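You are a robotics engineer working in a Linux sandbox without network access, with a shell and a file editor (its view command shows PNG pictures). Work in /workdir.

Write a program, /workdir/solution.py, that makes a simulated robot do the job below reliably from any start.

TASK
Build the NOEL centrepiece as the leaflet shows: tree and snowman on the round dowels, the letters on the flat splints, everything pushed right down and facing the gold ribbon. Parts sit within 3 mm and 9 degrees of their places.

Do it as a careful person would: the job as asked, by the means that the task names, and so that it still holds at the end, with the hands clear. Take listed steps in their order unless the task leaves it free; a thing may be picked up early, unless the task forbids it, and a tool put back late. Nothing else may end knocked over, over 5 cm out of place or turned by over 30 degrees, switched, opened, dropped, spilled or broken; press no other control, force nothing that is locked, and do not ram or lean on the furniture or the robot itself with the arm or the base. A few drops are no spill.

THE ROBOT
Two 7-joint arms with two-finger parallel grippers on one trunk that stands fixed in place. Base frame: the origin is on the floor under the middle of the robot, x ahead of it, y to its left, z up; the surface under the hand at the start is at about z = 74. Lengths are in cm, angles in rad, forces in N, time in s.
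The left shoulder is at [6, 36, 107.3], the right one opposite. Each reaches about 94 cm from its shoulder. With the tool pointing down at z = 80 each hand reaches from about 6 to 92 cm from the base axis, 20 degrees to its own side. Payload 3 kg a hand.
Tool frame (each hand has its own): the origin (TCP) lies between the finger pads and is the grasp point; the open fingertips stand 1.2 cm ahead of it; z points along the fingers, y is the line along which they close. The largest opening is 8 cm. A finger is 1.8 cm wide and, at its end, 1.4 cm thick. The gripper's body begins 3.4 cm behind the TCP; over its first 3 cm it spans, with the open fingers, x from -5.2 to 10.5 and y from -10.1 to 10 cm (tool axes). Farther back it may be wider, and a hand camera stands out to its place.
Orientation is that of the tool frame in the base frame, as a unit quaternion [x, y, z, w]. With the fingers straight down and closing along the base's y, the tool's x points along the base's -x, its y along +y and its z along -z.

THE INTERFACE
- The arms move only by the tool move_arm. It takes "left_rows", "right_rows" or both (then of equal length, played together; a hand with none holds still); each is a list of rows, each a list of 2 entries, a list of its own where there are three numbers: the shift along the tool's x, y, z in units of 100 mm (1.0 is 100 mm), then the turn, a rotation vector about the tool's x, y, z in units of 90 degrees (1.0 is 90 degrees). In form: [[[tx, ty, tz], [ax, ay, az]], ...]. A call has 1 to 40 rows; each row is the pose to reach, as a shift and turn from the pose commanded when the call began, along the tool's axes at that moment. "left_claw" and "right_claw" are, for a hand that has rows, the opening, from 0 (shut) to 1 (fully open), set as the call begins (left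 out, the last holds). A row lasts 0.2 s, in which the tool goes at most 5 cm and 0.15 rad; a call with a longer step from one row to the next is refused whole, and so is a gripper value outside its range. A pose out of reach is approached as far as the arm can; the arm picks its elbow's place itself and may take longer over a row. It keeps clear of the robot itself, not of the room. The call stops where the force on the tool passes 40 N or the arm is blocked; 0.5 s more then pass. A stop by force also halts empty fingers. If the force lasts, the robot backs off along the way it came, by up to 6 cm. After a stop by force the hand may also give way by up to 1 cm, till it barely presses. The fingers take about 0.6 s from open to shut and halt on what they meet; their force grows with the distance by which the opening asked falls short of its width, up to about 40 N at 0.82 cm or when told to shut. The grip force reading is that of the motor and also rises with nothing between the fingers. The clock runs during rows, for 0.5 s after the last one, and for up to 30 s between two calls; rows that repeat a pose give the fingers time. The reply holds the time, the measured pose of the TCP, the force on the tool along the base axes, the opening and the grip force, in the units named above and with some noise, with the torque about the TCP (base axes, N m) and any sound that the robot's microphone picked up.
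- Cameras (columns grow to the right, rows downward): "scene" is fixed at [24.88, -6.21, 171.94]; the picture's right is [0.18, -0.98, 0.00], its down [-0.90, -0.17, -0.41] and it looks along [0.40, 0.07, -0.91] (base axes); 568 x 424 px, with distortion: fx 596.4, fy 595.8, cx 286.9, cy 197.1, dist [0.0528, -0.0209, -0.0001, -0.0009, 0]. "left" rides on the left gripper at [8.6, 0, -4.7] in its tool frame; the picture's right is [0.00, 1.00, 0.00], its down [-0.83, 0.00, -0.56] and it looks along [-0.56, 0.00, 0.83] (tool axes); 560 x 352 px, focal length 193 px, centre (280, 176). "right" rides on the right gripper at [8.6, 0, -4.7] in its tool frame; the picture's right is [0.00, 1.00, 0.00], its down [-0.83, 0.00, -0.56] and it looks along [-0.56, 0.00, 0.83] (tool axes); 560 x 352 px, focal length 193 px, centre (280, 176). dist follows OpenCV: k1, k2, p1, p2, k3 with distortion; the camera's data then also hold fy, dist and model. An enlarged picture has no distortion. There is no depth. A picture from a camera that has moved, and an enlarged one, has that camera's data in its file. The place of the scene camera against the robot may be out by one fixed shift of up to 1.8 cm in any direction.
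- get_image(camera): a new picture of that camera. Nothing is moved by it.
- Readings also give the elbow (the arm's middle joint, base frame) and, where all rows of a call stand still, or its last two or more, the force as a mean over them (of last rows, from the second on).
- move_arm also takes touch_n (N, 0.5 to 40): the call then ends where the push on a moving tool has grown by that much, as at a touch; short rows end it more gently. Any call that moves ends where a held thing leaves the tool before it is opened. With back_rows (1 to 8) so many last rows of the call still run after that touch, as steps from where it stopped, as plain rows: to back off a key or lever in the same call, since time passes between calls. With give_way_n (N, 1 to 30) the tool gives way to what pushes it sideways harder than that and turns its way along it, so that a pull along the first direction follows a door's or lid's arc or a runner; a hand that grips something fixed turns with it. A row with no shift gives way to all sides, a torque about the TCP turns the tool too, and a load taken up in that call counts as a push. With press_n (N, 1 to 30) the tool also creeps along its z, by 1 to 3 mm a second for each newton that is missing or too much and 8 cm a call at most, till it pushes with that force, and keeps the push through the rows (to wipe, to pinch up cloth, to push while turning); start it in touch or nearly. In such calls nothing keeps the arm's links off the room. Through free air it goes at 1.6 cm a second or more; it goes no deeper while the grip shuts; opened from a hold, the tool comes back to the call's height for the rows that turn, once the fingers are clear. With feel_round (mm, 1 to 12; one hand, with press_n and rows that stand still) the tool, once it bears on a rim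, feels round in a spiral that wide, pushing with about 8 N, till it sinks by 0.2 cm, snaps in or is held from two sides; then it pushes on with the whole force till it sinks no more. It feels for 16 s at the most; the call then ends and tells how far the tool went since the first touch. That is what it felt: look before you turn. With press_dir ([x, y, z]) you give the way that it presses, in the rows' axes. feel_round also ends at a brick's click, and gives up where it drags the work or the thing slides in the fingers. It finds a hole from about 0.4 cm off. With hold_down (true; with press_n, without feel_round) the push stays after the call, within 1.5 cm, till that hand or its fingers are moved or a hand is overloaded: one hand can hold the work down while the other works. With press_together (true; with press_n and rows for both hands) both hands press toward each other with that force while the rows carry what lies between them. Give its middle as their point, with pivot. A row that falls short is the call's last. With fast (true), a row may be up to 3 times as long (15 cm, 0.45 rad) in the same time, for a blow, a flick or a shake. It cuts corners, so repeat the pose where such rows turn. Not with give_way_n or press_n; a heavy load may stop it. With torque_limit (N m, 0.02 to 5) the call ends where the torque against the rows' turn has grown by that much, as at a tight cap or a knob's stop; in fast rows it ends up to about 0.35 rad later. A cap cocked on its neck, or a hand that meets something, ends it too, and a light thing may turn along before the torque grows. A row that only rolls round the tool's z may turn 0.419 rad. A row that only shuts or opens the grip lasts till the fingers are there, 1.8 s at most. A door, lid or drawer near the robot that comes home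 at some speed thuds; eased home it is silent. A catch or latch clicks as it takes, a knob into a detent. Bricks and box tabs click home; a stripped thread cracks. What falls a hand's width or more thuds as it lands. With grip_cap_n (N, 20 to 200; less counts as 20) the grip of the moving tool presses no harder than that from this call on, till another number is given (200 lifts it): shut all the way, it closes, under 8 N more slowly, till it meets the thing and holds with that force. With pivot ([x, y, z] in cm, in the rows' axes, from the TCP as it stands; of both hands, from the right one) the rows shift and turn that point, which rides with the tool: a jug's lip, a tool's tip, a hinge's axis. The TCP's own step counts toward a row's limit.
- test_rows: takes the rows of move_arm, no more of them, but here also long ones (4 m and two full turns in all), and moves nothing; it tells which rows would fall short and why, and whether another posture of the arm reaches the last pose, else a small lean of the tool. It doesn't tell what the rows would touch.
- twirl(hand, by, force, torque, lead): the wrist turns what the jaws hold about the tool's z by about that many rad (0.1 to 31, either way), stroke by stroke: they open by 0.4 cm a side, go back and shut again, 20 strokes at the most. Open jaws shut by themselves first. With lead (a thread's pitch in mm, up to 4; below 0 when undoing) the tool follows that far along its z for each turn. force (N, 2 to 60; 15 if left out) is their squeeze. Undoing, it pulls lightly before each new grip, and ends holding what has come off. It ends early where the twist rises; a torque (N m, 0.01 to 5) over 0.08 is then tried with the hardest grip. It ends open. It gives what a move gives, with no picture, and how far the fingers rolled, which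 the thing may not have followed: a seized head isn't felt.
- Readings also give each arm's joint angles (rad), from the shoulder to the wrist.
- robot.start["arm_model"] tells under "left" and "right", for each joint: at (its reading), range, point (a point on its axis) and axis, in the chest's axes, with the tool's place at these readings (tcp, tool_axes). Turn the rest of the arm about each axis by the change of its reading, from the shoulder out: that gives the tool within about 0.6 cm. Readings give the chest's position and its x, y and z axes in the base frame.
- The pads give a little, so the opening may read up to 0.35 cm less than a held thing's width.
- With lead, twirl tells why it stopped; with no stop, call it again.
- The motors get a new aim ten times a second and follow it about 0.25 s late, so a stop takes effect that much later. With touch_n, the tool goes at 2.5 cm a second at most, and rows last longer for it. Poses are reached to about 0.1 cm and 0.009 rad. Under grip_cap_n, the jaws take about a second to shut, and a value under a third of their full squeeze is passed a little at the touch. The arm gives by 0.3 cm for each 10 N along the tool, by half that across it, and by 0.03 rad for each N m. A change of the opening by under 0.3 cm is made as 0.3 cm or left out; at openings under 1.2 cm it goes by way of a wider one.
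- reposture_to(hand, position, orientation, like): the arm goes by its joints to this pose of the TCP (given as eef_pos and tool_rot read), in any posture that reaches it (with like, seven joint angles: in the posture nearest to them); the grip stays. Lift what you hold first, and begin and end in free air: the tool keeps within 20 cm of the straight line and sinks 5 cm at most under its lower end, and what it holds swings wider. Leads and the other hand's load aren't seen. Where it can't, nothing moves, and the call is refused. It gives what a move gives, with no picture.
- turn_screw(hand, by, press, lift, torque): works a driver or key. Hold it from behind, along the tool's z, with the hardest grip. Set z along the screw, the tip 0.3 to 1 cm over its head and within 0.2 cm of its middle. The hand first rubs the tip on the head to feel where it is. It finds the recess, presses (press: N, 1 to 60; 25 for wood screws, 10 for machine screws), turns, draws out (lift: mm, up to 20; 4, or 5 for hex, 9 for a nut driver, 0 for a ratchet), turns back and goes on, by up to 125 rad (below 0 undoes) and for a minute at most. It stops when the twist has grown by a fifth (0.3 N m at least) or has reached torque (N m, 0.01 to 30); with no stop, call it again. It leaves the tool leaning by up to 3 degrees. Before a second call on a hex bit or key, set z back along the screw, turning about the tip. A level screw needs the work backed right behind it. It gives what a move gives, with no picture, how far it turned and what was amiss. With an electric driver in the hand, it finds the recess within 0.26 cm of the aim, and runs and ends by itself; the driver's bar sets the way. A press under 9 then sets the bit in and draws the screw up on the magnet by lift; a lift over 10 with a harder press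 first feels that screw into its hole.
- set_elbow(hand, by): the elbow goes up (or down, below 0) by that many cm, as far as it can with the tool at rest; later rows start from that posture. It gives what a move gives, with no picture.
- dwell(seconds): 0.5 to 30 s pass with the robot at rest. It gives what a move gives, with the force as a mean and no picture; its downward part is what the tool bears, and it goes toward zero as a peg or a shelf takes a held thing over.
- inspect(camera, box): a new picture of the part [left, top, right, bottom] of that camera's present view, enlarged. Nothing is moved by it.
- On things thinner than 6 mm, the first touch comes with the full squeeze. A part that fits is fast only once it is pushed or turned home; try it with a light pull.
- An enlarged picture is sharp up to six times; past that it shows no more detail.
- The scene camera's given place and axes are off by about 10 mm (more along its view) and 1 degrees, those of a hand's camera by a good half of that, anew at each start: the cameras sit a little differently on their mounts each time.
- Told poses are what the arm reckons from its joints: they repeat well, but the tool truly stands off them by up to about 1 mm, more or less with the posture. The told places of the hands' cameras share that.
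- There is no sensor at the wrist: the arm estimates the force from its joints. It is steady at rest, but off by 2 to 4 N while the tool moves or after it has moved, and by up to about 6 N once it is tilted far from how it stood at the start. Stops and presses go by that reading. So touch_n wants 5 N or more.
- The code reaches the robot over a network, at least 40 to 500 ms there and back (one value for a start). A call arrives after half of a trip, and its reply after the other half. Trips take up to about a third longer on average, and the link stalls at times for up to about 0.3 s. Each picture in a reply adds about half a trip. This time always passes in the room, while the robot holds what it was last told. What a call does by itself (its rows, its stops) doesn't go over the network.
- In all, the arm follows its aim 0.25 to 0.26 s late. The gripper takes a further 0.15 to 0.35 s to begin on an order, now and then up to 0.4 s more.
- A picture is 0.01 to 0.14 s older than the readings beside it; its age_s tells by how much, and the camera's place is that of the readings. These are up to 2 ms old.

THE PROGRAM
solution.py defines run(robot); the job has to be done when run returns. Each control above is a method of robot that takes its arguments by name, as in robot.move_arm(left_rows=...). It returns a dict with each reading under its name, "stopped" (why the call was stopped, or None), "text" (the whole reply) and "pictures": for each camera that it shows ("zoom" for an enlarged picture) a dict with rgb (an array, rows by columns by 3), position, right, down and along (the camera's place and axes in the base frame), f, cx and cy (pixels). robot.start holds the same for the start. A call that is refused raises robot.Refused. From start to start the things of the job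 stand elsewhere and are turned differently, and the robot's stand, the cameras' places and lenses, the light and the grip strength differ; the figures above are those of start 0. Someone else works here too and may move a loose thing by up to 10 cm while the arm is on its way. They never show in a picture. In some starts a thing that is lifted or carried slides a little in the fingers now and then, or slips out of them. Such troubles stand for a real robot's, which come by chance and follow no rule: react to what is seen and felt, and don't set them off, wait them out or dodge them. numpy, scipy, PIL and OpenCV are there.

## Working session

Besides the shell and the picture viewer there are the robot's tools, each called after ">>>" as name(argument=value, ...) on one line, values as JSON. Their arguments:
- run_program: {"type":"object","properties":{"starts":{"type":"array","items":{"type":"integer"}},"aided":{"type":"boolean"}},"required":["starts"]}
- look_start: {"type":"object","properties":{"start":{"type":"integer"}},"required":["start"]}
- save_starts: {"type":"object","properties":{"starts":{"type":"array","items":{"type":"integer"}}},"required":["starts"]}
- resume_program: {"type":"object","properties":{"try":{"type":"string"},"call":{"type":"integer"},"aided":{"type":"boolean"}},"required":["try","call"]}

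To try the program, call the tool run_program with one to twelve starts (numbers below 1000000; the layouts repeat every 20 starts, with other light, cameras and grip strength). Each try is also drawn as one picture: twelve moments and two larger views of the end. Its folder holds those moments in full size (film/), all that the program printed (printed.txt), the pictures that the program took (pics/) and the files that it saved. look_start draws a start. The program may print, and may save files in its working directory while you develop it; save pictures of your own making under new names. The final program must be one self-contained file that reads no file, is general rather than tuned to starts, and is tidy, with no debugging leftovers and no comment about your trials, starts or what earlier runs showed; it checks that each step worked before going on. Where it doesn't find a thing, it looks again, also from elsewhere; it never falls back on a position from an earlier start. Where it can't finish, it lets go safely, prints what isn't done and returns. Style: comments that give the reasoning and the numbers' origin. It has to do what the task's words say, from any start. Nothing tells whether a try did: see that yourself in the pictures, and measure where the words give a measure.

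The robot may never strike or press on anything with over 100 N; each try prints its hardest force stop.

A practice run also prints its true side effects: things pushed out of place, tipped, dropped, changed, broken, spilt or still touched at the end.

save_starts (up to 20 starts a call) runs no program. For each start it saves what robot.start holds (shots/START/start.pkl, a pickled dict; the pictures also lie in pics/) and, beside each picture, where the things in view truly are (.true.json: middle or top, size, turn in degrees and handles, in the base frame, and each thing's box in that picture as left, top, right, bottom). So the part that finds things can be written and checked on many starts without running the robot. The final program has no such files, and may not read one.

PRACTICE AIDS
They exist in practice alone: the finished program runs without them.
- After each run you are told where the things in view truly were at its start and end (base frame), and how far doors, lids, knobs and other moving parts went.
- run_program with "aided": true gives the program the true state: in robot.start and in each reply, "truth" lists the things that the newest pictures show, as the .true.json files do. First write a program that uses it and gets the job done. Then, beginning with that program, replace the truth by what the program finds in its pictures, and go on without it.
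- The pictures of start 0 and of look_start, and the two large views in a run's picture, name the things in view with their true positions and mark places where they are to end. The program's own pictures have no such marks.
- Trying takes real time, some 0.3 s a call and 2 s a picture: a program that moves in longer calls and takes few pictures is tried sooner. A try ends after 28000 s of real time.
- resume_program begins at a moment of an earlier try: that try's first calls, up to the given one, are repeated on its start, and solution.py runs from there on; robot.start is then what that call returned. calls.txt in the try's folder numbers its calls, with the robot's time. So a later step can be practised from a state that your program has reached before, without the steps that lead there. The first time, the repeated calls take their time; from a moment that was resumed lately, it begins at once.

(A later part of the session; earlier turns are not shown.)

```bash
cd /workdir/dev; wc -l src/*.py; cat src/a_head.py src/b_shape.py src/b_yparts.py
```

```text
   85 src/a_head.py
  142 src/b_shape.py
   70 src/b_yparts.py
  192 src/c_view.py
  119 src/c_wsearch.py
  123 src/c_xplinth.py
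  212 src/d_arm.py
   61 src/d_hand.py
  312 src/e_bench.py
   81 src/f_plan.py
  448 src/g_job.py
 1845 total
"""Builds the NOEL centrepiece in the leaflet's order."""
import copy
import itertools
from collections import namedtuple

import cv2
import numpy as np
from scipy import linalg, ndimage
from scipy.optimize import least_squares
from scipy.spatial import ConvexHull, KDTree
from scipy.spatial.transform import Rotation

# ---------------------------------------------------------------- geometry
# Lengths are in cm. A pose is a 4 x 4 matrix.

EX, EY, EZ = np.eye(3)


def unit(v):
    return np.asarray(v, float) / max(np.linalg.norm(v), 1e-12)


def turn(rotvec):
    return Rotation.from_rotvec(np.asarray(rotvec, float)).as_matrix()


def rotvec_of(matrix):
    return Rotation.from_matrix(matrix[:3, :3]).as_rotvec()


def pose(place=(0, 0, 0), axes=None):
    result = np.eye(4)
    result[:3, 3] = place
    if axes is not None:
        result[:3, :3] = axes
    return result


def squared(p):
    """The pose with its axes made square again, after rounding or many products."""
    return pose(p[:3, 3], turn(rotvec_of(p)))


def inverse(p):
    return pose(-p[:3, :3].T @ p[:3, 3], p[:3, :3].T)


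def apply(p, points):
    return np.asarray(points, float) @ p[:3, :3].T + p[:3, 3]


def shifted(p, shift):
    return pose(p[:3, 3] + np.asarray(shift, float), p[:3, :3])


def at_height(p, z):
    return shifted(p, EZ * (z - p[2, 3]))


def wrap(angle):
    return (angle + np.pi) % (2 * np.pi) - np.pi


def swing(a, b):
    """The shortest turn, as a rotation vector, that takes direction a to direction b."""
    axis = np.cross(a, b)
    if np.linalg.norm(axis) < 1e-9:
        axis = np.cross(a, EX if abs(a[0]) < 0.9 else EY) * 1e-9
    return unit(axis) * np.arctan2(np.linalg.norm(axis), np.dot(a, b))


def tilt_of(p):
    """How far a part's own z leans from upright."""
    return np.arccos(np.clip(p[2, 2], -1, 1))


def yaw_of(p):
    """A part's turn about the vertical, once its lean is taken out."""
    upright = turn(swing(p[:3, 2], EZ)) @ p[:3, :3]
    return np.arctan2(upright[1, 0], upright[0, 0])


def gap(a, b):
    """The distance and the angle between two poses."""
    return np.linalg.norm(a[:3, 3] - b[:3, 3]), np.linalg.norm(rotvec_of(a[:3, :3] @ b[:3, :3].T))
# ---------------------------------------------------------------- shapes

# Each paint is a box in log(red / green), log(blue / green) and brightness (the plinth's top is 1).
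PAINTS = {
    "red": ((0.6, -0.5, 0.08), (9, 0.6, 9)),
    "green": ((-9, -9, 0.08), (-0.4, -0.2, 9)),
    "gold": ((0.0, -9, 0.12), (0.6, -0.5, 9)),
    "orange": ((0.35, -9, 0.3), (1.2, -0.2, 9)),
    "wood": ((0.05, -0.9, 0.12), (0.5, -0.15, 9)),
    "cream": ((0.0, -0.4, 0.4), (0.2, -0.08, 9)),
    "white": ((-0.12, -0.2, 0.35), (0.14, 0.12, 9)),
    "black": ((-0.12, -0.2, 0), (0.25, 0.12, 0.36)),
    "dark": ((-9, -9, 0), (9, 9, 0.55)),
}
PAINT_BOXES = np.array(list(PAINTS.values()), np.float32)


def box(low, high):
    return np.array(list(itertools.product(*zip(low, high))), float)


def lathe(profile, facets=32):
    """Corner points of a solid turned about z, from its (radius, height) pairs."""
    angles = np.arange(facets) * 2 * np.pi / facets
    return np.array([(r * np.cos(a), r * np.sin(a), z) for r, z in profile for a in angles])


def prism(outline, thickness):
    """Corner points of a plate that faces -x, from its outline as a reader sees it (right, up)."""
    return np.array([(x, -u, z) for u, z in outline for x in (-thickness / 2, thickness / 2)])


class Convex:
    def __init__(self, corners):
        self.hull = ConvexHull(corners)
        self.corners = self.hull.points[self.hull.vertices]
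        planes = np.unique(self.hull.equations.round(5), axis=0)
        self.normals, self.offsets = planes[:, :3], planes[:, 3]
        self.middle = self.corners.mean(0)
        self.radius = np.linalg.norm(corners - self.middle, axis=1).max()

    def distance(self, points):
        """How far points lie outside, below 0 for those inside; a little short round corners."""
        return (points @ self.normals.T + self.offsets).max(-1)

    def hides(self, eye, points):
        """Which points have this piece between themselves and the eye."""
        rays = points - eye
        hidden = np.sum(np.cross(rays, self.middle - eye) ** 2, 1) < self.radius ** 2 * np.sum(rays ** 2, 1)
        if hidden.any():
            slope = rays[hidden] @ self.normals.T + 1e-12
            crossing = -(self.normals @ eye + self.offsets) / slope
            enter = np.where(slope < 0, crossing, 0).max(1, initial=0)
            hidden[hidden] = enter < np.where(slope > 0, crossing, 1).min(1, initial=1)
        return hidden

    def edges(self, spacing):
        """Rows of (point, tangent, one face's normal, the other's, length) along the edges."""
        hull, rows = self.hull, []
        for face, corner in np.argwhere(hull.neighbors > np.arange(len(hull.neighbors))[:, None]):
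            first, second = hull.equations[[face, hull.neighbors[face, corner]], :3]
            if first @ second < 0.99999:
                a, b = hull.points[np.delete(hull.simplices[face], corner)]
                length = np.linalg.norm(b - a)
                count = max(round(length / spacing), 1)
                rows += [(*(a + s * (b - a)), *((b - a) / length), *first, *second, length / count)
                         for s in (np.arange(count) + 0.5) / count]
        return np.array(rows)

    def skin(self, spacing):
        """Points all over the surface."""
        points = [self.corners]
        for a, b, c in self.hull.points[self.hull.simplices]:
            count = int(np.ceil(max(np.linalg.norm([b - a, c - a, c - b], axis=1)) / spacing * 1.5))
            steps = np.array([(i, j) for i in range(count + 1) for j in range(count + 1 - i)]) / count
            points.append(a + steps @ (b - a, c - a))
        points = np.vstack(points)
        return points[np.unique(np.round(points / spacing * 1.3), axis=0, return_index=True)[1]]


class Shape:
    """A union of painted convex pieces, with sample points on the edges that a camera can see.
    Marks are painted circles on it: (paint, middle, normal, radius). Bands are painted round its
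    z axis: (paint, radius, low, high)."""

    def __init__(self, pieces, marks=(), bands=(), spacing=0.2):
        self.paint, self.marks = pieces[0][0], marks
        self.pieces = [Convex(corners) for _, corners in pieces]
        self.corners = np.vstack([piece.corners for piece in self.pieces])
        self.middle = (self.corners.min(0) + self.corners.max(0)) / 2
        self.radius = np.linalg.norm(self.corners - self.middle, axis=1).max()
        self.skin = np.vstack([piece.skin(2 * spacing) for piece in self.pieces])
        self.core = np.vstack([(piece.corners + piece.middle) / 2 for piece in self.pieces])
        rows, paints = [], []
        for (paint, _), piece in zip(pieces, self.pieces):
            edges = piece.edges(spacing)
            # An edge that lies on an earlier piece is there already, or is none. Nor is there
            # one where a later piece carries on from either face.
            for other in self.pieces[:len(rows)]:
                edges = edges[other.distance(edges[:, :3]) > 1e-3]
            for other in self.pieces[len(rows) + 1:]:
                for a, b in ((6, 9), (9, 6)):
                    probe = edges[:, :3] + 0.02 * edges[:, a:a + 3] - 0.005 * edges[:, b:b + 3]
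                    edges = edges[other.distance(probe) > 0]
            rows.append(np.c_[edges, edges[:, 6:9] + edges[:, 9:12], np.zeros(len(edges))])
            paints += [paint] * len(edges)
        for paint, middle, normal, radius in marks:
            for out in lathe([(1, 0)], 12) @ turn(swing(EZ, normal)).T:
                rows.append([[*(middle + radius * out), *np.cross(normal, out), *normal, *normal, 0.2, *out, 1]])
                paints.append(paint)
        for paint, radius, *heights in bands:
            for (z, way), out in itertools.product(zip(heights, (-EZ, EZ)), lathe([(1, 0)])):
                rows.append([[*(radius * out + EZ * z), *np.cross(EZ, out), *out, *out, 0.4, *way, 1]])
                paints.append(paint)
        rows = np.vstack(rows)
        self.points, self.tangents, self.first, self.second = np.split(rows[:, :12], 4, 1)
        self.lengths, self.outward, self.marked = rows[:, 12], rows[:, 13:16], rows[:, 16] > 0
        self.paints = np.array([list(PAINTS).index(paint) for paint in paints])
        self.sharp = np.sum(self.first * self.second, 1) < np.cos(0.6)
        # Sight is tested just off the surface; a hole's rim lies under its chamfer.
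        self.lifted = self.points + np.where(self.marked[:, None], 0.2, 0.015) * (self.first + self.second) / 2

    def distance(self, points):
        return np.min([piece.distance(points) for piece in self.pieces], 0)

    def holds(self, points):
        """Whether any of the points lies well inside: a quarter of the way to a piece's middle."""
        return any(piece.distance(points).min() < piece.distance(piece.middle) / 4 for piece in self.pieces)

    def hides(self, eye, points):
        return np.any([piece.hides(eye, points) for piece in self.pieces], 0)

    def visible(self, eye):
        """The samples that show as edges from the eye, and which of them are creases, not outline."""
        rays = eye - self.points
        rays /= np.linalg.norm(rays, axis=1)[:, None]
        first, second = np.sum(rays * self.first, 1), np.sum(rays * self.second, 1)
        crease = (first > 0.1) & (second > 0.1) & self.sharp
        shown = np.where(self.marked, first > 0.4, crease | (first * second < 0))
        index = np.flatnonzero(shown & (np.abs(np.sum(rays * self.tangents, 1)) < 0.93))
        index = index[~self.hides(eye, self.lifted[index])]
        return index, crease[index]
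# ---------------------------------------------------------------- the kit
# Sizes are as measured in close pictures of the kit. A part's frame lies in the middle of its foot, on
# its hole or slot, z up; in its place its axes are the plinth's, so its front faces -x.


def bar(left, right, low, high):
    return [(left, low), (right, low), (right, high), (left, high)]


def letter_shape(outlines):
    return Shape([("red", prism(outline, 2.0)) for outline in outlines], [("dark", EZ * 0.05, -EZ, 0.18)])


def letter_o():
    corner = [(1.15 + 1.4 * np.cos(a), 1.7 + 1.4 * np.sin(a)) for a in np.radians((0, 30, 60, 90))]
    quarters = list(itertools.product((-1, 1), repeat=2))
    sides = [[(s * u, 3.1 + t * v) for u, v in [*corner, (1.05, 3.1)] for t in (-1, 1)] for s in (-1, 1)]
    ends = [bar(-1.15, 1.15, 0, 1.5), bar(-1.15, 1.15, 4.7, 6.2)]
    fillets = [[(s * u, 3.1 + t * v) for u, v in ((1.05, 1.6), (0.6, 1.6), (1.05, 1.15))] for s, t in quarters]
    return letter_shape(sides + ends + fillets)


def tier_shape(radius, top):
    return Shape([("green", lathe([(radius, 0), (radius, 0.72), (top, 1.93)]))],
                 [("dark", EZ * 1.83, EZ, 0.32), ("dark", EZ * 0.1, -EZ, 0.32)])


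def star_shape():
    tips = [((1.9, 0.85)[k % 2] * np.sin(k * np.pi / 5), 2.6 + (1.9, 0.85)[k % 2] * np.cos(k * np.pi / 5))
            for k in range(10)]
    points = [prism([(0, 2.6), tips[k - 1], tips[k], tips[k + 1]], 1.0) for k in range(0, 10, 2)]
    foot = [lathe([(1.0, 0), (1.0, 0.18), (0.7, 0.35)], 24), lathe([(0.55, 0.2), (0.55, 1.5), (0.3, 2.0)], 24)]
    return Shape([("gold", piece) for piece in points + foot])


def ball_shape(radius, height, beads, extras=()):
    """A ball with its middle at a height, cut flat at both ends and bored through; beads are
    (paint, bearing, elevation, radius)."""
    angles = np.linspace(-1, 1, 11) * np.arcsin(height / radius)
    marks = [("dark", EZ * (height + s * (height - 0.04)), s * EZ, 0.38) for s in (1, -1)]
    for paint, bearing, elevation, size in beads:
        out = turn(EZ * bearing) @ (-np.cos(elevation), 0, np.sin(elevation))
        marks.append((paint, EZ * height + out * (radius + 0.03), out, size))
    return Shape([("white", lathe([(radius * np.cos(a), height + radius * np.sin(a)) for a in angles], 24)), *extras],
                 marks)


DOWEL = Shape([("wood", lathe([(0.135, 0), (0.3, 0.35), (0.3, 10.55), (0.135, 10.9)], 16))])
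SPLINT = Shape([("wood", np.vstack([box((-0.15, -0.4, 0.25), (0.15, 0.4, 2.95)),
                                    box((-0.063, -0.24, 0), (0.063, 0.24, 3.2))]))], spacing=0.1)
TIERS = [tier_shape(*radii) for radii in ((2.8, 1.7), (2.3, 1.2), (1.8, 0.7), (1.3, 0.6))]
STAR = star_shape()
BODY = ball_shape(2.5, 2.25, [("red", 0, elevation, 0.2) for elevation in (0.45, 0.09, -0.25)])
HEAD = ball_shape(1.95, 1.75, [("black", bearing, 0.29, 0.17) for bearing in (-0.38, 0.38)],
                  [("orange", lathe([(0.27, 1.8), (0.05, 2.92)], 12) @ turn(EY * -np.pi / 2).T + EZ * 1.75)])
HAT = Shape([("black", lathe([(1.7, 0), (1.7, 0.24)])), ("red", lathe([(1.11, 0.24), (1.11, 0.73)])),
             ("black", lathe([(1.11, 0.73), (1.11, 2.1)]))], bands=[("red", 1.11, 0.25, 0.73)])
# The N's slot is under its left leg, the others' in their middles.
LETTER_N = letter_shape([bar(-0.75, 0.75, 0, 6.2), bar(2.85, 4.35, 0, 6.2),
                         [(-0.75, 6.2), (0.75, 6.2), (4.35, 0), (2.85, 0)]])
LETTER_O = letter_o()
LETTER_E = letter_shape([bar(-2.25, -0.65, 0, 6.2), bar(-0.65, 2.25, 0, 1.5), bar(-0.65, 1.75, 2.4, 3.8),
                         bar(-0.65, 2.25, 4.7, 6.2)])
LETTER_L = letter_shape([bar(-2.2, -0.6, 0, 6.2), bar(-0.6, 2.2, 0, 1.5)])

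DOWEL_RACK = Shape([("wood", box((-1.3, -3.3, 0), (1.3, 3.3, 2.4)))])
SPLINT_RACK = Shape([("wood", box((-1.3, -5.2, 0), (1.3, 5.2, 1.4)))])
# The leaflet leans back on its props; its frame lies under the middle of its lower edge.
LEAFLET = Shape([("cream", np.array([(x, y, z) for x, z in ((0, 0.4), (15.3, 26.9), (19.3, 0), (0.7, 0))
                                     for y in (-21, 21)]))], spacing=0.8)
```

```bash
cd /workdir/dev; cat src/c_view.py
```

```text
# ---------------------------------------------------------------- pictures


class View:
    """A hand camera's picture with the camera's pose."""

    def __init__(self, data, arm):
        told = pose(data["position"], np.array([data["right"], data["down"], data["along"]]).T)
        self.tool = squared(told @ inverse(MOUNT))
        self.camera = self.tool @ arm.mount
        self.f, self.middle = data["f"], np.array([data["cx"], data["cy"]])
        self.rgb = data["rgb"]
        self.height, self.width = self.rgb.shape[:2]
        self.opening, self.load, self.gains = arm.width, arm.load, arm.gains
        self.maps = {}  # of one paint at a time, as they are big

    def project(self, points):
        seen = (np.asarray(points) - self.camera[:3, 3]) @ self.camera[:3, :3]
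        return self.f * seen[..., :2] / np.maximum(seen[..., 2:], 0.5) + self.middle

    def scale(self, points):
        """Pixels per cm at points."""
        return self.f / np.maximum((points - self.camera[:3, 3]) @ self.camera[:3, 2], 0.5)

    def inside(self, pixels, border=1):
        return ((pixels >= border) & (pixels <= (self.width - 1 - border, self.height - 1 - border))).all(-1)

    def cut(self, pixels, margin):
        """The part of this view round some pixels, and its corner in the whole."""
        low, high = (np.clip(bound, 0, (self.width - 1, self.height - 1)).astype(int)
                     for bound in (pixels.min(0) - margin, pixels.max(0) + margin))
        part = copy.copy(self)
        part.rgb, part.middle = self.rgb[low[1]:high[1] + 1, low[0]:high[0] + 1], self.middle - low
        part.height, part.width = part.rgb.shape[:2]
        return part, low

    def colours(self, blur):
        """The picture with the plinth's white as (1, 1, 1), blurred by that many pixels."""
        return cv2.GaussianBlur(cv2.transform(np.float32(self.rgb), np.diag(self.gains)), (0, 0), max(blur, 0.7))

    def paint_maps(self, paint):
        """Where the paint shows, and where its edges run for each of eight directions of their
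        normals. These are smeared by 3 pixels, about a cell of the search."""
        if paint not in self.maps:
            colours = self.colours(1)
            painted = likeness(colours, list(PAINTS).index(paint))
            dx, dy = (cv2.Sobel(colours, -1, *order, scale=0.25) for order in ((1, 0), (0, 1)))
            xx, xy, yy = (dx * dx).sum(2), (dx * dy).sum(2), (dy * dy).sum(2)
            contrast = np.sqrt(xx + yy) / (colours.max(2) + 0.15)
            strength = contrast / (contrast + 0.06) * (contrast > 0.025) * cv2.dilate(painted, np.ones((5, 5)))
            direction = np.arctan2(2 * xy, xx - yy)  # twice the normal's angle
            edges = (strength * np.maximum(np.cos(direction - k * np.pi / 4), 0) ** 2 for k in range(8))
            edges = [cv2.blur(cv2.dilate(np.uint8(255 * edge), np.ones((5, 5))), (7, 7)) for edge in edges]
            self.maps = {paint: (np.uint8(255 * painted), np.array(edges))}
        return self.maps[paint]

    def nearest(self, points):
        """Row and column indexes of the pixels that show the points."""
        pixels = (self.project(points) + 0.5).astype(np.int32)
        return np.clip(pixels[..., 1], 0, self.height - 1), np.clip(pixels[..., 0], 0, self.width - 1)


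def sample(image, pixels):
    """Bilinear lookup of an array of pixel places."""
    flat = np.asarray(pixels, np.float32).reshape(-1, 2)
    padded = np.pad(flat, ((0, -len(flat) % 1024), (0, 0))).reshape(-1, 1024, 2)
    values = cv2.remap(image, padded, None, cv2.INTER_LINEAR, borderMode=cv2.BORDER_REPLICATE)
    return values.reshape(-1, *image.shape[2:])[:len(flat)].reshape(*pixels.shape[:-1], *image.shape[2:])


def stitch(quarters):
    """One picture from four. Each has its own exposure, so they are evened out at the seams."""
    def beside(left, right):
        ratio = np.median((right[:, 0].sum(1) + 1) / (left[:, -1].sum(1) + 1)) ** 0.5
        return np.hstack([left * ratio, right / ratio]).astype(np.float32)

    upper, lower = (beside(*pair).swapaxes(0, 1) for pair in np.float32(quarters).reshape(2, 2, *quarters[0].shape))
    whole = beside(upper, lower).swapaxes(0, 1)
    return np.ascontiguousarray(whole.clip(0, 255).round(), np.uint8)


def likeness(colours, paints):
    """From 0 to 1, how well colours fit paints (indexes into PAINTS)."""
    logs = np.log(colours + 0.03)
    traits = np.stack([logs[..., 0] - logs[..., 1], logs[..., 2] - logs[..., 1], colours.max(-1)], -1)
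    margin = np.minimum(traits - PAINT_BOXES[paints, 0], PAINT_BOXES[paints, 1] - traits)
    return np.clip(1 + margin / np.float32((0.15, 0.15, 0.1)), 0, 1).prod(-1)


# ---------------------------------------------------------------- fitting a shape to pictures


def outline(shape, placed, view, others=()):
    """The edge samples of a shape that a view shows: their indexes, which are creases, their
    places, pixels and outward normals in the picture. Others are (shape, pose) pairs that may hide it."""
    eye = view.camera[:3, 3]
    index, crease = shape.visible(apply(np.linalg.inv(placed), eye))
    points = apply(placed, shape.points[index])
    pixels = view.project(points)
    keep = view.inside(pixels, 4)
    middle = apply(placed, shape.middle) - eye
    for other, where in others:
        apart = np.linalg.norm(np.cross(unit(middle), apply(where, other.middle) - eye))
        if apart < shape.radius + other.radius:
            back = inverse(where)
            keep &= ~other.hides(apply(back, eye), apply(back @ placed, shape.lifted[index]))
    index, crease, points, pixels = index[keep], crease[keep], points[keep], pixels[keep]
    along = view.project(points + 0.01 * shape.tangents[index] @ placed[:3, :3].T) - pixels
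    normals = along[:, ::-1] * (1, -1) / np.maximum(np.linalg.norm(along, axis=1), 1e-9)[:, None]
    out = view.project(points + 0.01 * shape.outward[index] @ placed[:3, :3].T) - pixels
    return index, crease, points, pixels, normals * np.where(np.sum(out * normals, 1) < 0, -1, 1)[:, None]


def find_edges(view, pixels, normals, paints, crease, reach):
    """For each sample, the offset in pixels to the best edge within reach (pixels) along its
    normal that has the sample's paint on its inner side, and how sure that edge is (0 to 1)."""
    step = max(reach / 8, 0.75)
    count = max(int(np.ceil(reach / step)), 3)
    lines = pixels[:, None] + normals[:, None] * step * np.arange(-count - 4, count + 5)[:, None]
    aside = (normals[:, ::-1] * (1, -1))[:, None] * 1.5 * step
    part, corner = view.cut(pixels, (count + 9) * step)
    strips = sample(part.colours(0.8 * step), np.stack([lines - aside, lines, lines + aside]) - corner)
    colours = strips.mean(0)
    fits = likeness(colours, paints[:, None])
    slope = np.linalg.norm(colours[:, 4:-2] - colours[:, 2:-4], axis=2)
    before, peak, after = slope[:, :-2], slope[:, 1:-1], slope[:, 2:]
    inner, outer = np.maximum(fits[:, :-8], fits[:, 2:-6]), fits[:, 8:]
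    grain = 1.3 * np.percentile(np.linalg.norm(strips[0] - strips[2], axis=2), 25)  # along an edge, little else changes
    contrast = np.maximum(peak - grain, 0) / (colours[:, 4:-4].max(2) + 0.15)
    sure = np.clip((contrast - 0.005) / 0.035, 0, 1) * inner * ((peak >= before) & (peak > after))
    sure *= np.where(crease[:, None], outer, 1)
    places = np.arange(-count, count + 1)
    merit = sure * np.minimum(contrast, 0.3) ** 0.5 * np.where(crease[:, None], 1, 1 - 0.6 * outer)
    best = np.argmax(merit * np.exp(-(places / count) ** 2), 1)
    before, peak, after, sure = (a[np.arange(len(best)), best] for a in (before, peak, after, sure))
    fraction = np.clip(0.5 * (after - before) / np.maximum(2 * peak - before - after, 1e-6), -0.5, 0.5)
    return (places[best] + fraction) * step, sure


def squashed(view, factor):
    """Foam in the grip shows scaled along the closing line: that map of space."""
    return view.tool @ np.diag([1, factor, 1, 1]) @ inverse(view.tool)


def fit(shape, guess, views, others=(), reaches=(0.4, 0.25, 0.12, 0.08), spread=(1, 1, 1, 0.5, 0.5, 0.5),
        axes=np.eye(3), pivot=None, squash=(1, 1e-4), slack=0.06):
    """Moves a shape from a guessed pose until its edges lie on those in the views, searching
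    within each of the reaches (cm) in turn. The guess is trusted to the spread: shifts of the pivot
    along, and turns about, the axes. Squash is the guess and spread of a held part's scaling.
    Each view may be out of place by the slack, as the arm's error changes with its posture.
    Returns the pose, the share of the edges that were found (0 to 1), and their length in cm."""
    pivot = shape.middle if pivot is None else pivot
    spread = np.r_[spread, squash[1], [slack] * 3 * len(views)]
    basis = linalg.block_diag(axes, axes, np.eye(len(spread) - 6)) * spread
    total, placed = np.zeros(len(spread)), guess  # the total is in spreads
    for reach in (*reaches, None):
        rows, misses, weights, found, seen = [], [], [], 0, 0
        centre, changes = apply(placed, pivot), basis @ total
        for view, column in zip(views, itertools.count(7, 3)):
            warp = pose(changes[column:column + 3]) @ squashed(view, squash[0] + changes[6])
            index, crease, points, pixels, normals = outline(shape, warp @ placed, view, [*others, *in_the_way(view, shape)])
            if len(index) < 4:
                continue
            scale = view.scale(points)
            offsets, sure = find_edges(view, pixels, normals, shape.paints[index], crease,
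                                       (reach or 0.08) * np.median(scale))
            # The direction in space in which a sample has to move to cross its edge fastest.
            across = np.c_[normals, -np.sum(normals * (pixels - view.middle), 1) / view.f] @ view.camera[:3, :3].T
            pulled, closing, plain = across @ warp[:3, :3], view.tool[:3, 1], apply(placed, shape.points[index])
            rows.append(np.zeros((len(index), len(spread))))
            rows[-1][:, :6] = np.c_[pulled, np.cross(plain - centre, pulled)]
            rows[-1][:, 6] = (across @ closing) * ((plain - view.tool[:3, 3]) @ closing)
            rows[-1][:, column:column + 3] = across
            misses.append(offsets / scale)
            lengths = shape.lengths[index] * np.where(crease, 0.5, 1)
            # An edge is good to 0.2 mm and half a pixel; each cm of it counts as one measurement.
            noise = np.hypot(0.02, 0.5 / scale)
            weights.append(np.c_[sure * lengths / noise ** 2, np.hypot(1.5 * noise, 0.3 * (reach or 0))])
            found += np.sum(sure * lengths * np.exp(-(misses[-1] / noise / 2.2) ** 2))
            seen += lengths.sum()
        if not rows:
            return guess, 0, 0
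        if reach is None:
            return squared(placed), found / seen, seen
        rows, misses, (weights, widths) = np.vstack(rows) @ basis, np.concatenate(misses), np.vstack(weights).T
        step = np.zeros(len(spread))
        for widening in (3, 2, 1.3, 1, 1):
            robust = weights / (1 + ((misses - rows @ step) / (widening * widths)) ** 2) ** 2
            step = np.linalg.solve(rows.T * robust @ rows + np.eye(len(step)), rows.T * robust @ misses - total)
        total += step
        change = basis @ step
        placed = pose(centre + change[:3], turn(change[3:6])) @ pose(-centre) @ placed
```

```bash
cd /workdir/dev; cat src/c_wsearch.py src/c_xplinth.py
```

```text
# ---------------------------------------------------------------- searching for a shape


def best_views(views, point, count=5):
    """The views that show a point largest."""
    return sorted((v for v in views if v.inside(v.project(point), 15) and v.scale(point) < v.f / 6),
                  key=lambda v: -v.scale(point))[:count]


def turns_about_z(axes, count, span=2 * np.pi):
    return [turn(EZ * span * k / count) @ axes for k in range(count)]


def spiral(count):
    """Directions spread evenly from straight up to straight down, a golden angle apart."""
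    heights, bearings = np.linspace(1, -1, count), 2.4 * np.arange(count)
    return np.c_[np.sqrt(1 - heights ** 2)[:, None] * np.c_[np.cos(bearings), np.sin(bearings)], heights]


def resting_sides(shape):
    """The normals of those sides of a shape's hull that have its weight over them."""
    hull, weight = Convex(shape.corners), shape.skin.mean(0)
    feet = weight - hull.normals * (hull.normals @ weight + hull.offsets)[:, None]
    return hull.normals[hull.distance(feet) < 1e-3]


def stances_on(downs, shape, symmetry):
    """The axes of a shape with any of these directions down, in turns that move its ends by 7 mm."""
    kept, stances = [], []
    for down in downs:
        if all(axes @ down @ other < 0.98 for other in kept for axes in turns_about_z(np.eye(3), symmetry)):
            kept.append(down)
            count = 1 if symmetry > 2 and abs(down[2]) > 0.99 else round(9 * shape.radius)
            stances += turns_about_z(turn(swing(down, -EZ)), count)
    return stances


def painted_cells(paint, cells, views, cell, known):
    """Those ground cells near which most views agree that something of this paint stands, besides the known things."""
    standing = np.zeros(len(cells), bool)
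    for height in (0.3, 1.0, 2.0):
        points, votes, seeing = cells + EZ * height, 0, 0
        for view in views:
            sees = view.inside(view.project(points))
            votes = votes + sees * view.paint_maps(paint)[0][view.nearest(points)] / 255
            seeing = seeing + sees
        index = np.flatnonzero((votes > 0.55 * seeing) & (votes > 1.2))
        for shape, placed in known:
            if shape.paint == paint:
                index = index[shape.distance(apply(inverse(placed), points[index])) > 0.25]
        standing[index] = True
    near = KDTree(cells[standing]).query(cells, distance_upper_bound=5 * cell)[0] if standing.any() else np.inf
    return cells[np.isfinite(near) & np.ones(len(cells), bool)]


def search(shape, stances, cells, views, count=6, tile=6.0):
    """The poses, among the stances (axes) set down on the cells, whose outlines lie best on
    edges of the shape's paint. Within a tile the outline is taken to be the same."""
    found = []
    tiles = np.unique(cells[:, :2] // tile, axis=0, return_inverse=True)[1].ravel()
    for group in (cells[tiles == k] for k in np.unique(tiles)):
        centre = group.mean(0)
        chosen = best_views(views, centre + EZ)
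        for axes in stances if len(chosen) > 1 else ():
            middle = axes @ shape.middle
            placed = pose(centre - (*middle[:2], (shape.corners @ axes[2]).min()), axes)
            body = apply(placed, 0.8 * shape.skin[::max(len(shape.skin) // 12, 1)] + 0.2 * shape.middle)
            scores = []
            for view in chosen:
                index, _, points, _, normals = outline(shape, placed, view)
                keep = np.flatnonzero(shape.paints[index] == list(PAINTS).index(shape.paint))
                if len(keep) > 10:
                    keep = keep[np.linspace(0, len(keep) - 1, 48).astype(int)]
                    painted, edges = view.paint_maps(shape.paint)
                    directions = np.round(np.arctan2(normals[keep, 1], normals[keep, 0]) * 8 / np.pi).astype(int) % 8
                    shifts = (group - centre)[:, None]
                    scores.append(edges[(directions, *view.nearest(points[keep] + shifts))].mean(1)
                                  * (0.3 + painted[view.nearest(body + shifts)].mean(1) / 255))
            if len(scores) > 1:
                score = np.sum(scores, 0) / (len(scores) + 0.3)
                found.append((score.max(), shifted(placed, group[score.argmax()] - centre)))
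    kept = []
    for _, placed in sorted(found, key=lambda entry: -entry[0]):
        if all(np.linalg.norm(apply(placed, shape.middle) - apply(other, shape.middle)) > 0.8
               or gap(placed, other)[1] > 0.7 for other in kept):
            kept.append(placed)
            if len(kept) == count:
                break
    return kept


def best_turn(shape, placed, views, others=()):
    """A ball's outline says nothing of its turn, and most letters look the same upside down. Of the turns
    that keep the outline, this is the one that puts bores, slots, beads and nose on spots of their paints."""
    if shape.paint == "white":
        pivot, spins = shape.pieces[0].middle, np.array(turns_about_z(np.eye(3), 48))
        choices = [axes for up in spiral(300) for axes in turn(swing(EZ, up)) @ spins]
    else:
        pivot = shape.middle
        choices = [placed[:3, :3] @ flip for flip in map(turn, np.pi * np.eye(3))
                   if shape.distance((shape.corners - pivot) @ flip + pivot).max() < 0.1]
    choices = np.array([placed[:3, :3], *choices])
    spots = [(paint, middle, normal, 0.35) for paint, middle, normal, _ in shape.marks]
    spots += [("orange", shape.pieces[1].middle, -EX, -0.2)] if shape is HEAD else []
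    centre, score = apply(placed, pivot), 0.15 * len(views) * (choices[:, 2, 2] > 0.995)  # most often it stands
    for view in views:
        scale, eye = view.scale(centre), view.camera[:3, 3]
        front = centre + shape.radius * unit(eye - centre)
        if any(other.hides(apply(inverse(where), eye), apply(inverse(where), front[None]))[0] for other, where in others):
            continue
        view = view.cut(view.project(centre[None]), 6 * scale)[0]
        fine, coarse = view.colours(0.05 * scale), view.colours(0.4 * scale)
        contrast = np.clip(np.linalg.norm(fine - coarse, axis=2) / (coarse.max(2) + 0.1) / 0.3 - 0.2, 0, 1)
        contrast *= fine.min(2) < coarse.min(2)
        for paint, middle, normal, facing in spots:
            shown = cv2.GaussianBlur(likeness(fine, list(PAINTS).index(paint)) * contrast, (0, 0), 0.15 * scale)
            sees = choices @ normal @ unit(eye - centre) > facing
            score = score + sees * (np.minimum(2 * shown[view.nearest(centre + choices @ (middle - pivot))], 1) - 0.15)
    return pose(centre, choices[score.argmax()]) @ pose(-pivot)
# ---------------------------------------------------------------- the plinth and the cameras' mounts

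# The plinth's frame lies in the middle of its top, x away from the gold ribbon, y to the left.
PLINTH_SIZE = (12.4, 25.6, 2.8)
PLINTH_TOP = 77.7  # a first guess: the table's 74, the board's 0.9 and the plinth's 2.8
HOLES = np.array([[2.5, 7.19, 0], [2.5, -7.19, 0],
                  [-3.69, 10.65, 0], [-3.69, 2.56, 0], [-3.69, -3.45, 0], [-3.69, -9.09, 0]])
BORES = HOLES - (0, 0, 0.12)  # a hole turns dark under its chamfer
BOARD_TOP, TABLE_TOP = -2.8, -3.7
PLINTH = Shape([("white", box((-6.2, -12.8, BOARD_TOP), (6.2, 12.8, 0)))], spacing=0.5)
# The board, with the brackets that hold the plinth's corners.
BOARD = Shape([("dark", box((-12, -38, TABLE_TOP - 3), (18, 38, BOARD_TOP)))]
              + [("wood", box((4.0 * s, 10.2 * t, BOARD_TOP), (7.2 * s, 13.8 * t, BOARD_TOP + 0.95)))
                 for s in (-1, 1) for t in (-1, 1)], spacing=1)


def guess_plinth(views):
    """The bright rectangle of the plinth's size that has darker ground on all four sides."""
    cell, best = 0.4, (0, None)
    steps = np.arange(-45, 45, cell)
    grid = np.stack([*np.meshgrid(steps, steps, indexing="ij"), np.zeros((len(steps),) * 2)], -1)
    nx, ny, band = round(PLINTH_SIZE[0] / cell), round(PLINTH_SIZE[1] / cell), 4
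    logs = [np.log(v.rgb.min(2).astype(np.float32) + 10) for v in views]
    for yaw in np.radians(np.arange(-88, 90, 4)):
        frame = pose((52, 0, PLINTH_TOP), turn(EZ * yaw))
        score = 0
        for view, image in zip(views, logs):
            pixels = view.project(apply(frame, grid))
            flat = sample(image, pixels)
            across, along = cv2.blur(flat, (ny - band, band)), cv2.blur(flat, (band, nx - band))
            # The strips outside lie 4 cm out, past the plinth's own white flanks.
            sides = [np.roll(strips, s * (n // 2 - band), axis) - np.roll(strips, s * (n // 2 + 2 * band), axis)
                     for strips, n, axis in ((across, nx, 0), (along, ny, 1)) for s in (1, -1)]
            even = np.sqrt(np.maximum(cv2.blur(flat ** 2, (ny - band, nx - band))
                                      - cv2.blur(flat, (ny - band, nx - band)) ** 2, 0))
            score = score + np.maximum(np.min(sides, 0) + 0.5 * np.mean(sides, 0) - 3 * even, 0) * view.inside(pixels)
        i, j = np.unravel_index(np.argmax(score), score.shape)
        if score[i, j] > best[0]:
            best = score[i, j], pose(apply(frame, grid[i, j]), frame[:3, :3])
    return best[1]


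def dark_spots(view, plinth):
    """The middles of the small dark spots on bright ground."""
    grey = view.rgb.astype(np.float32).mean(2)
    scale = view.scale(plinth[:3, 3])
    size = int(1.3 * scale) | 1
    ground = cv2.morphologyEx(cv2.GaussianBlur(grey, (0, 0), 1), cv2.MORPH_CLOSE, np.ones((size, size), np.uint8))
    ratio = grey / np.maximum(ground, 1)
    labels, _ = ndimage.label(ratio < 0.62)
    weight = np.clip((0.72 - ratio) / 0.2, 0, 1)
    spots = []
    for index, box in enumerate(ndimage.find_objects(labels), 1):
        wide = tuple(slice(max(s.start - 2, 0), s.stop + 2) for s in box)
        spot = labels[wide] == index
        if 0.04 < spot.sum() / scale ** 2 < 1.2:
            row, column = ndimage.center_of_mass(weight[wide] * ndimage.binary_dilation(spot, iterations=2))
            spots.append((column + wide[1].start, row + wide[0].start))
    return np.array(spots).reshape(-1, 2)


def hole_near(view, mouth):
    """The point, level with a hole's supposed mouth, where the view shows a hole within 4 mm of it; or None."""
    bore, eye = mouth + BORES[0] - HOLES[0], view.camera[:3, 3]
    for spot in dark_spots(view, pose(mouth)):
        ray = view.camera[:3, :3] @ (*(spot - view.middle) / view.f, 1)
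        off = eye + ray * (bore - eye)[2] / ray[2] - bore
        if np.linalg.norm(off) < 0.4:
            return mouth + off
    return None


def match_holes(view, plinth):
    """The pixels of the plinth's holes (NaN where none is seen) and how well they fit: the dark
    spots that match the pattern best when it is slid by up to 4 cm, turned and scaled a little."""
    spots, scale = dark_spots(view, plinth) @ (1, 1j), view.scale(plinth[:3, 3])
    expected = view.project(apply(plinth, BORES)) @ (1, 1j)
    near = [spots[abs(spots - e) < 4 * scale] for e in expected]
    best = 3.0, np.full(len(BORES), complex(np.nan, np.nan))
    for i, j in itertools.combinations(range(len(BORES)), 2):
        for a, b in itertools.product(near[i], near[j]):
            factor = (b - a) / (expected[j] - expected[i])
            if abs(factor - 1) < 0.2:
                distance = abs((a + factor * (expected - expected[i]))[:, None] - spots) / scale
                fit = np.clip(1 - (distance.min(1) / 0.8) ** 2, 0, 1)
                if fit.sum() > best[0]:
                    best = fit.sum(), np.where(fit > 0, spots[distance.argmin(1)], complex(np.nan, np.nan))
    return np.c_[best[1].real, best[1].imag], best[0]


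def calibrate(views, pixels, plinth):
    """The camera's true mount and the plinth's pose that best explain the holes in all views.
    Returns them with the typical miss in cm."""
    def unpack(x):
        return MOUNT @ pose(x[:3], turn(x[3:6])), pose(plinth[:3, 3] + x[6:9], turn(x[9:]) @ plinth[:3, :3])

    def misses(x):
        mount, frame = unpack(x)
        found = []
        for view, seen in zip(views, pixels):
            view.camera = view.tool @ mount
            found.append((view.project(apply(frame, BORES)) - seen) / view.scale(frame[:3, 3]))
        found = np.concatenate(found).ravel()
        return found[np.isfinite(found)]

    def residuals(x):
        # Spreads: 0.2 mm for a hole; the mount's stated error of 6 mm and 0.6 degrees; a level top.
        frame = unpack(x)[1]
        return np.r_[misses(x) / 0.02, x[:3] / (0.5, 0.5, 1.0), x[3:6] / 0.012, frame[:2, 2] / 0.003]

    x = least_squares(residuals, np.zeros(12), x_scale=[1, 1, 1, 0.05, 0.05, 0.05] * 2).x
    x = least_squares(residuals, x, loss="soft_l1", x_scale=[1, 1, 1, 0.05, 0.05, 0.05] * 2).x
    return (*unpack(x), np.percentile(np.abs(misses(x)), 75))


def white_gains(views, plinth):
    """The factors that turn the plinth's top into (1, 1, 1), whatever the light and the camera."""
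    points = apply(plinth, [(x, y, 0) for x in np.linspace(-2.5, 5, 6) for y in (-11, -9.5, -5, -3, -1, 1, 3, 5, 9.5, 11)])
    colours = np.vstack([sample(np.float32(view.rgb), view.project(points))[view.inside(view.project(points))]
                         for view in views])
    unclipped = colours[colours.max(1) < 250]
    colours = unclipped if len(unclipped) > 20 else colours
    return 1 / (np.median(colours / colours.mean(1)[:, None], 0) * np.median(colours.mean(1)))
```

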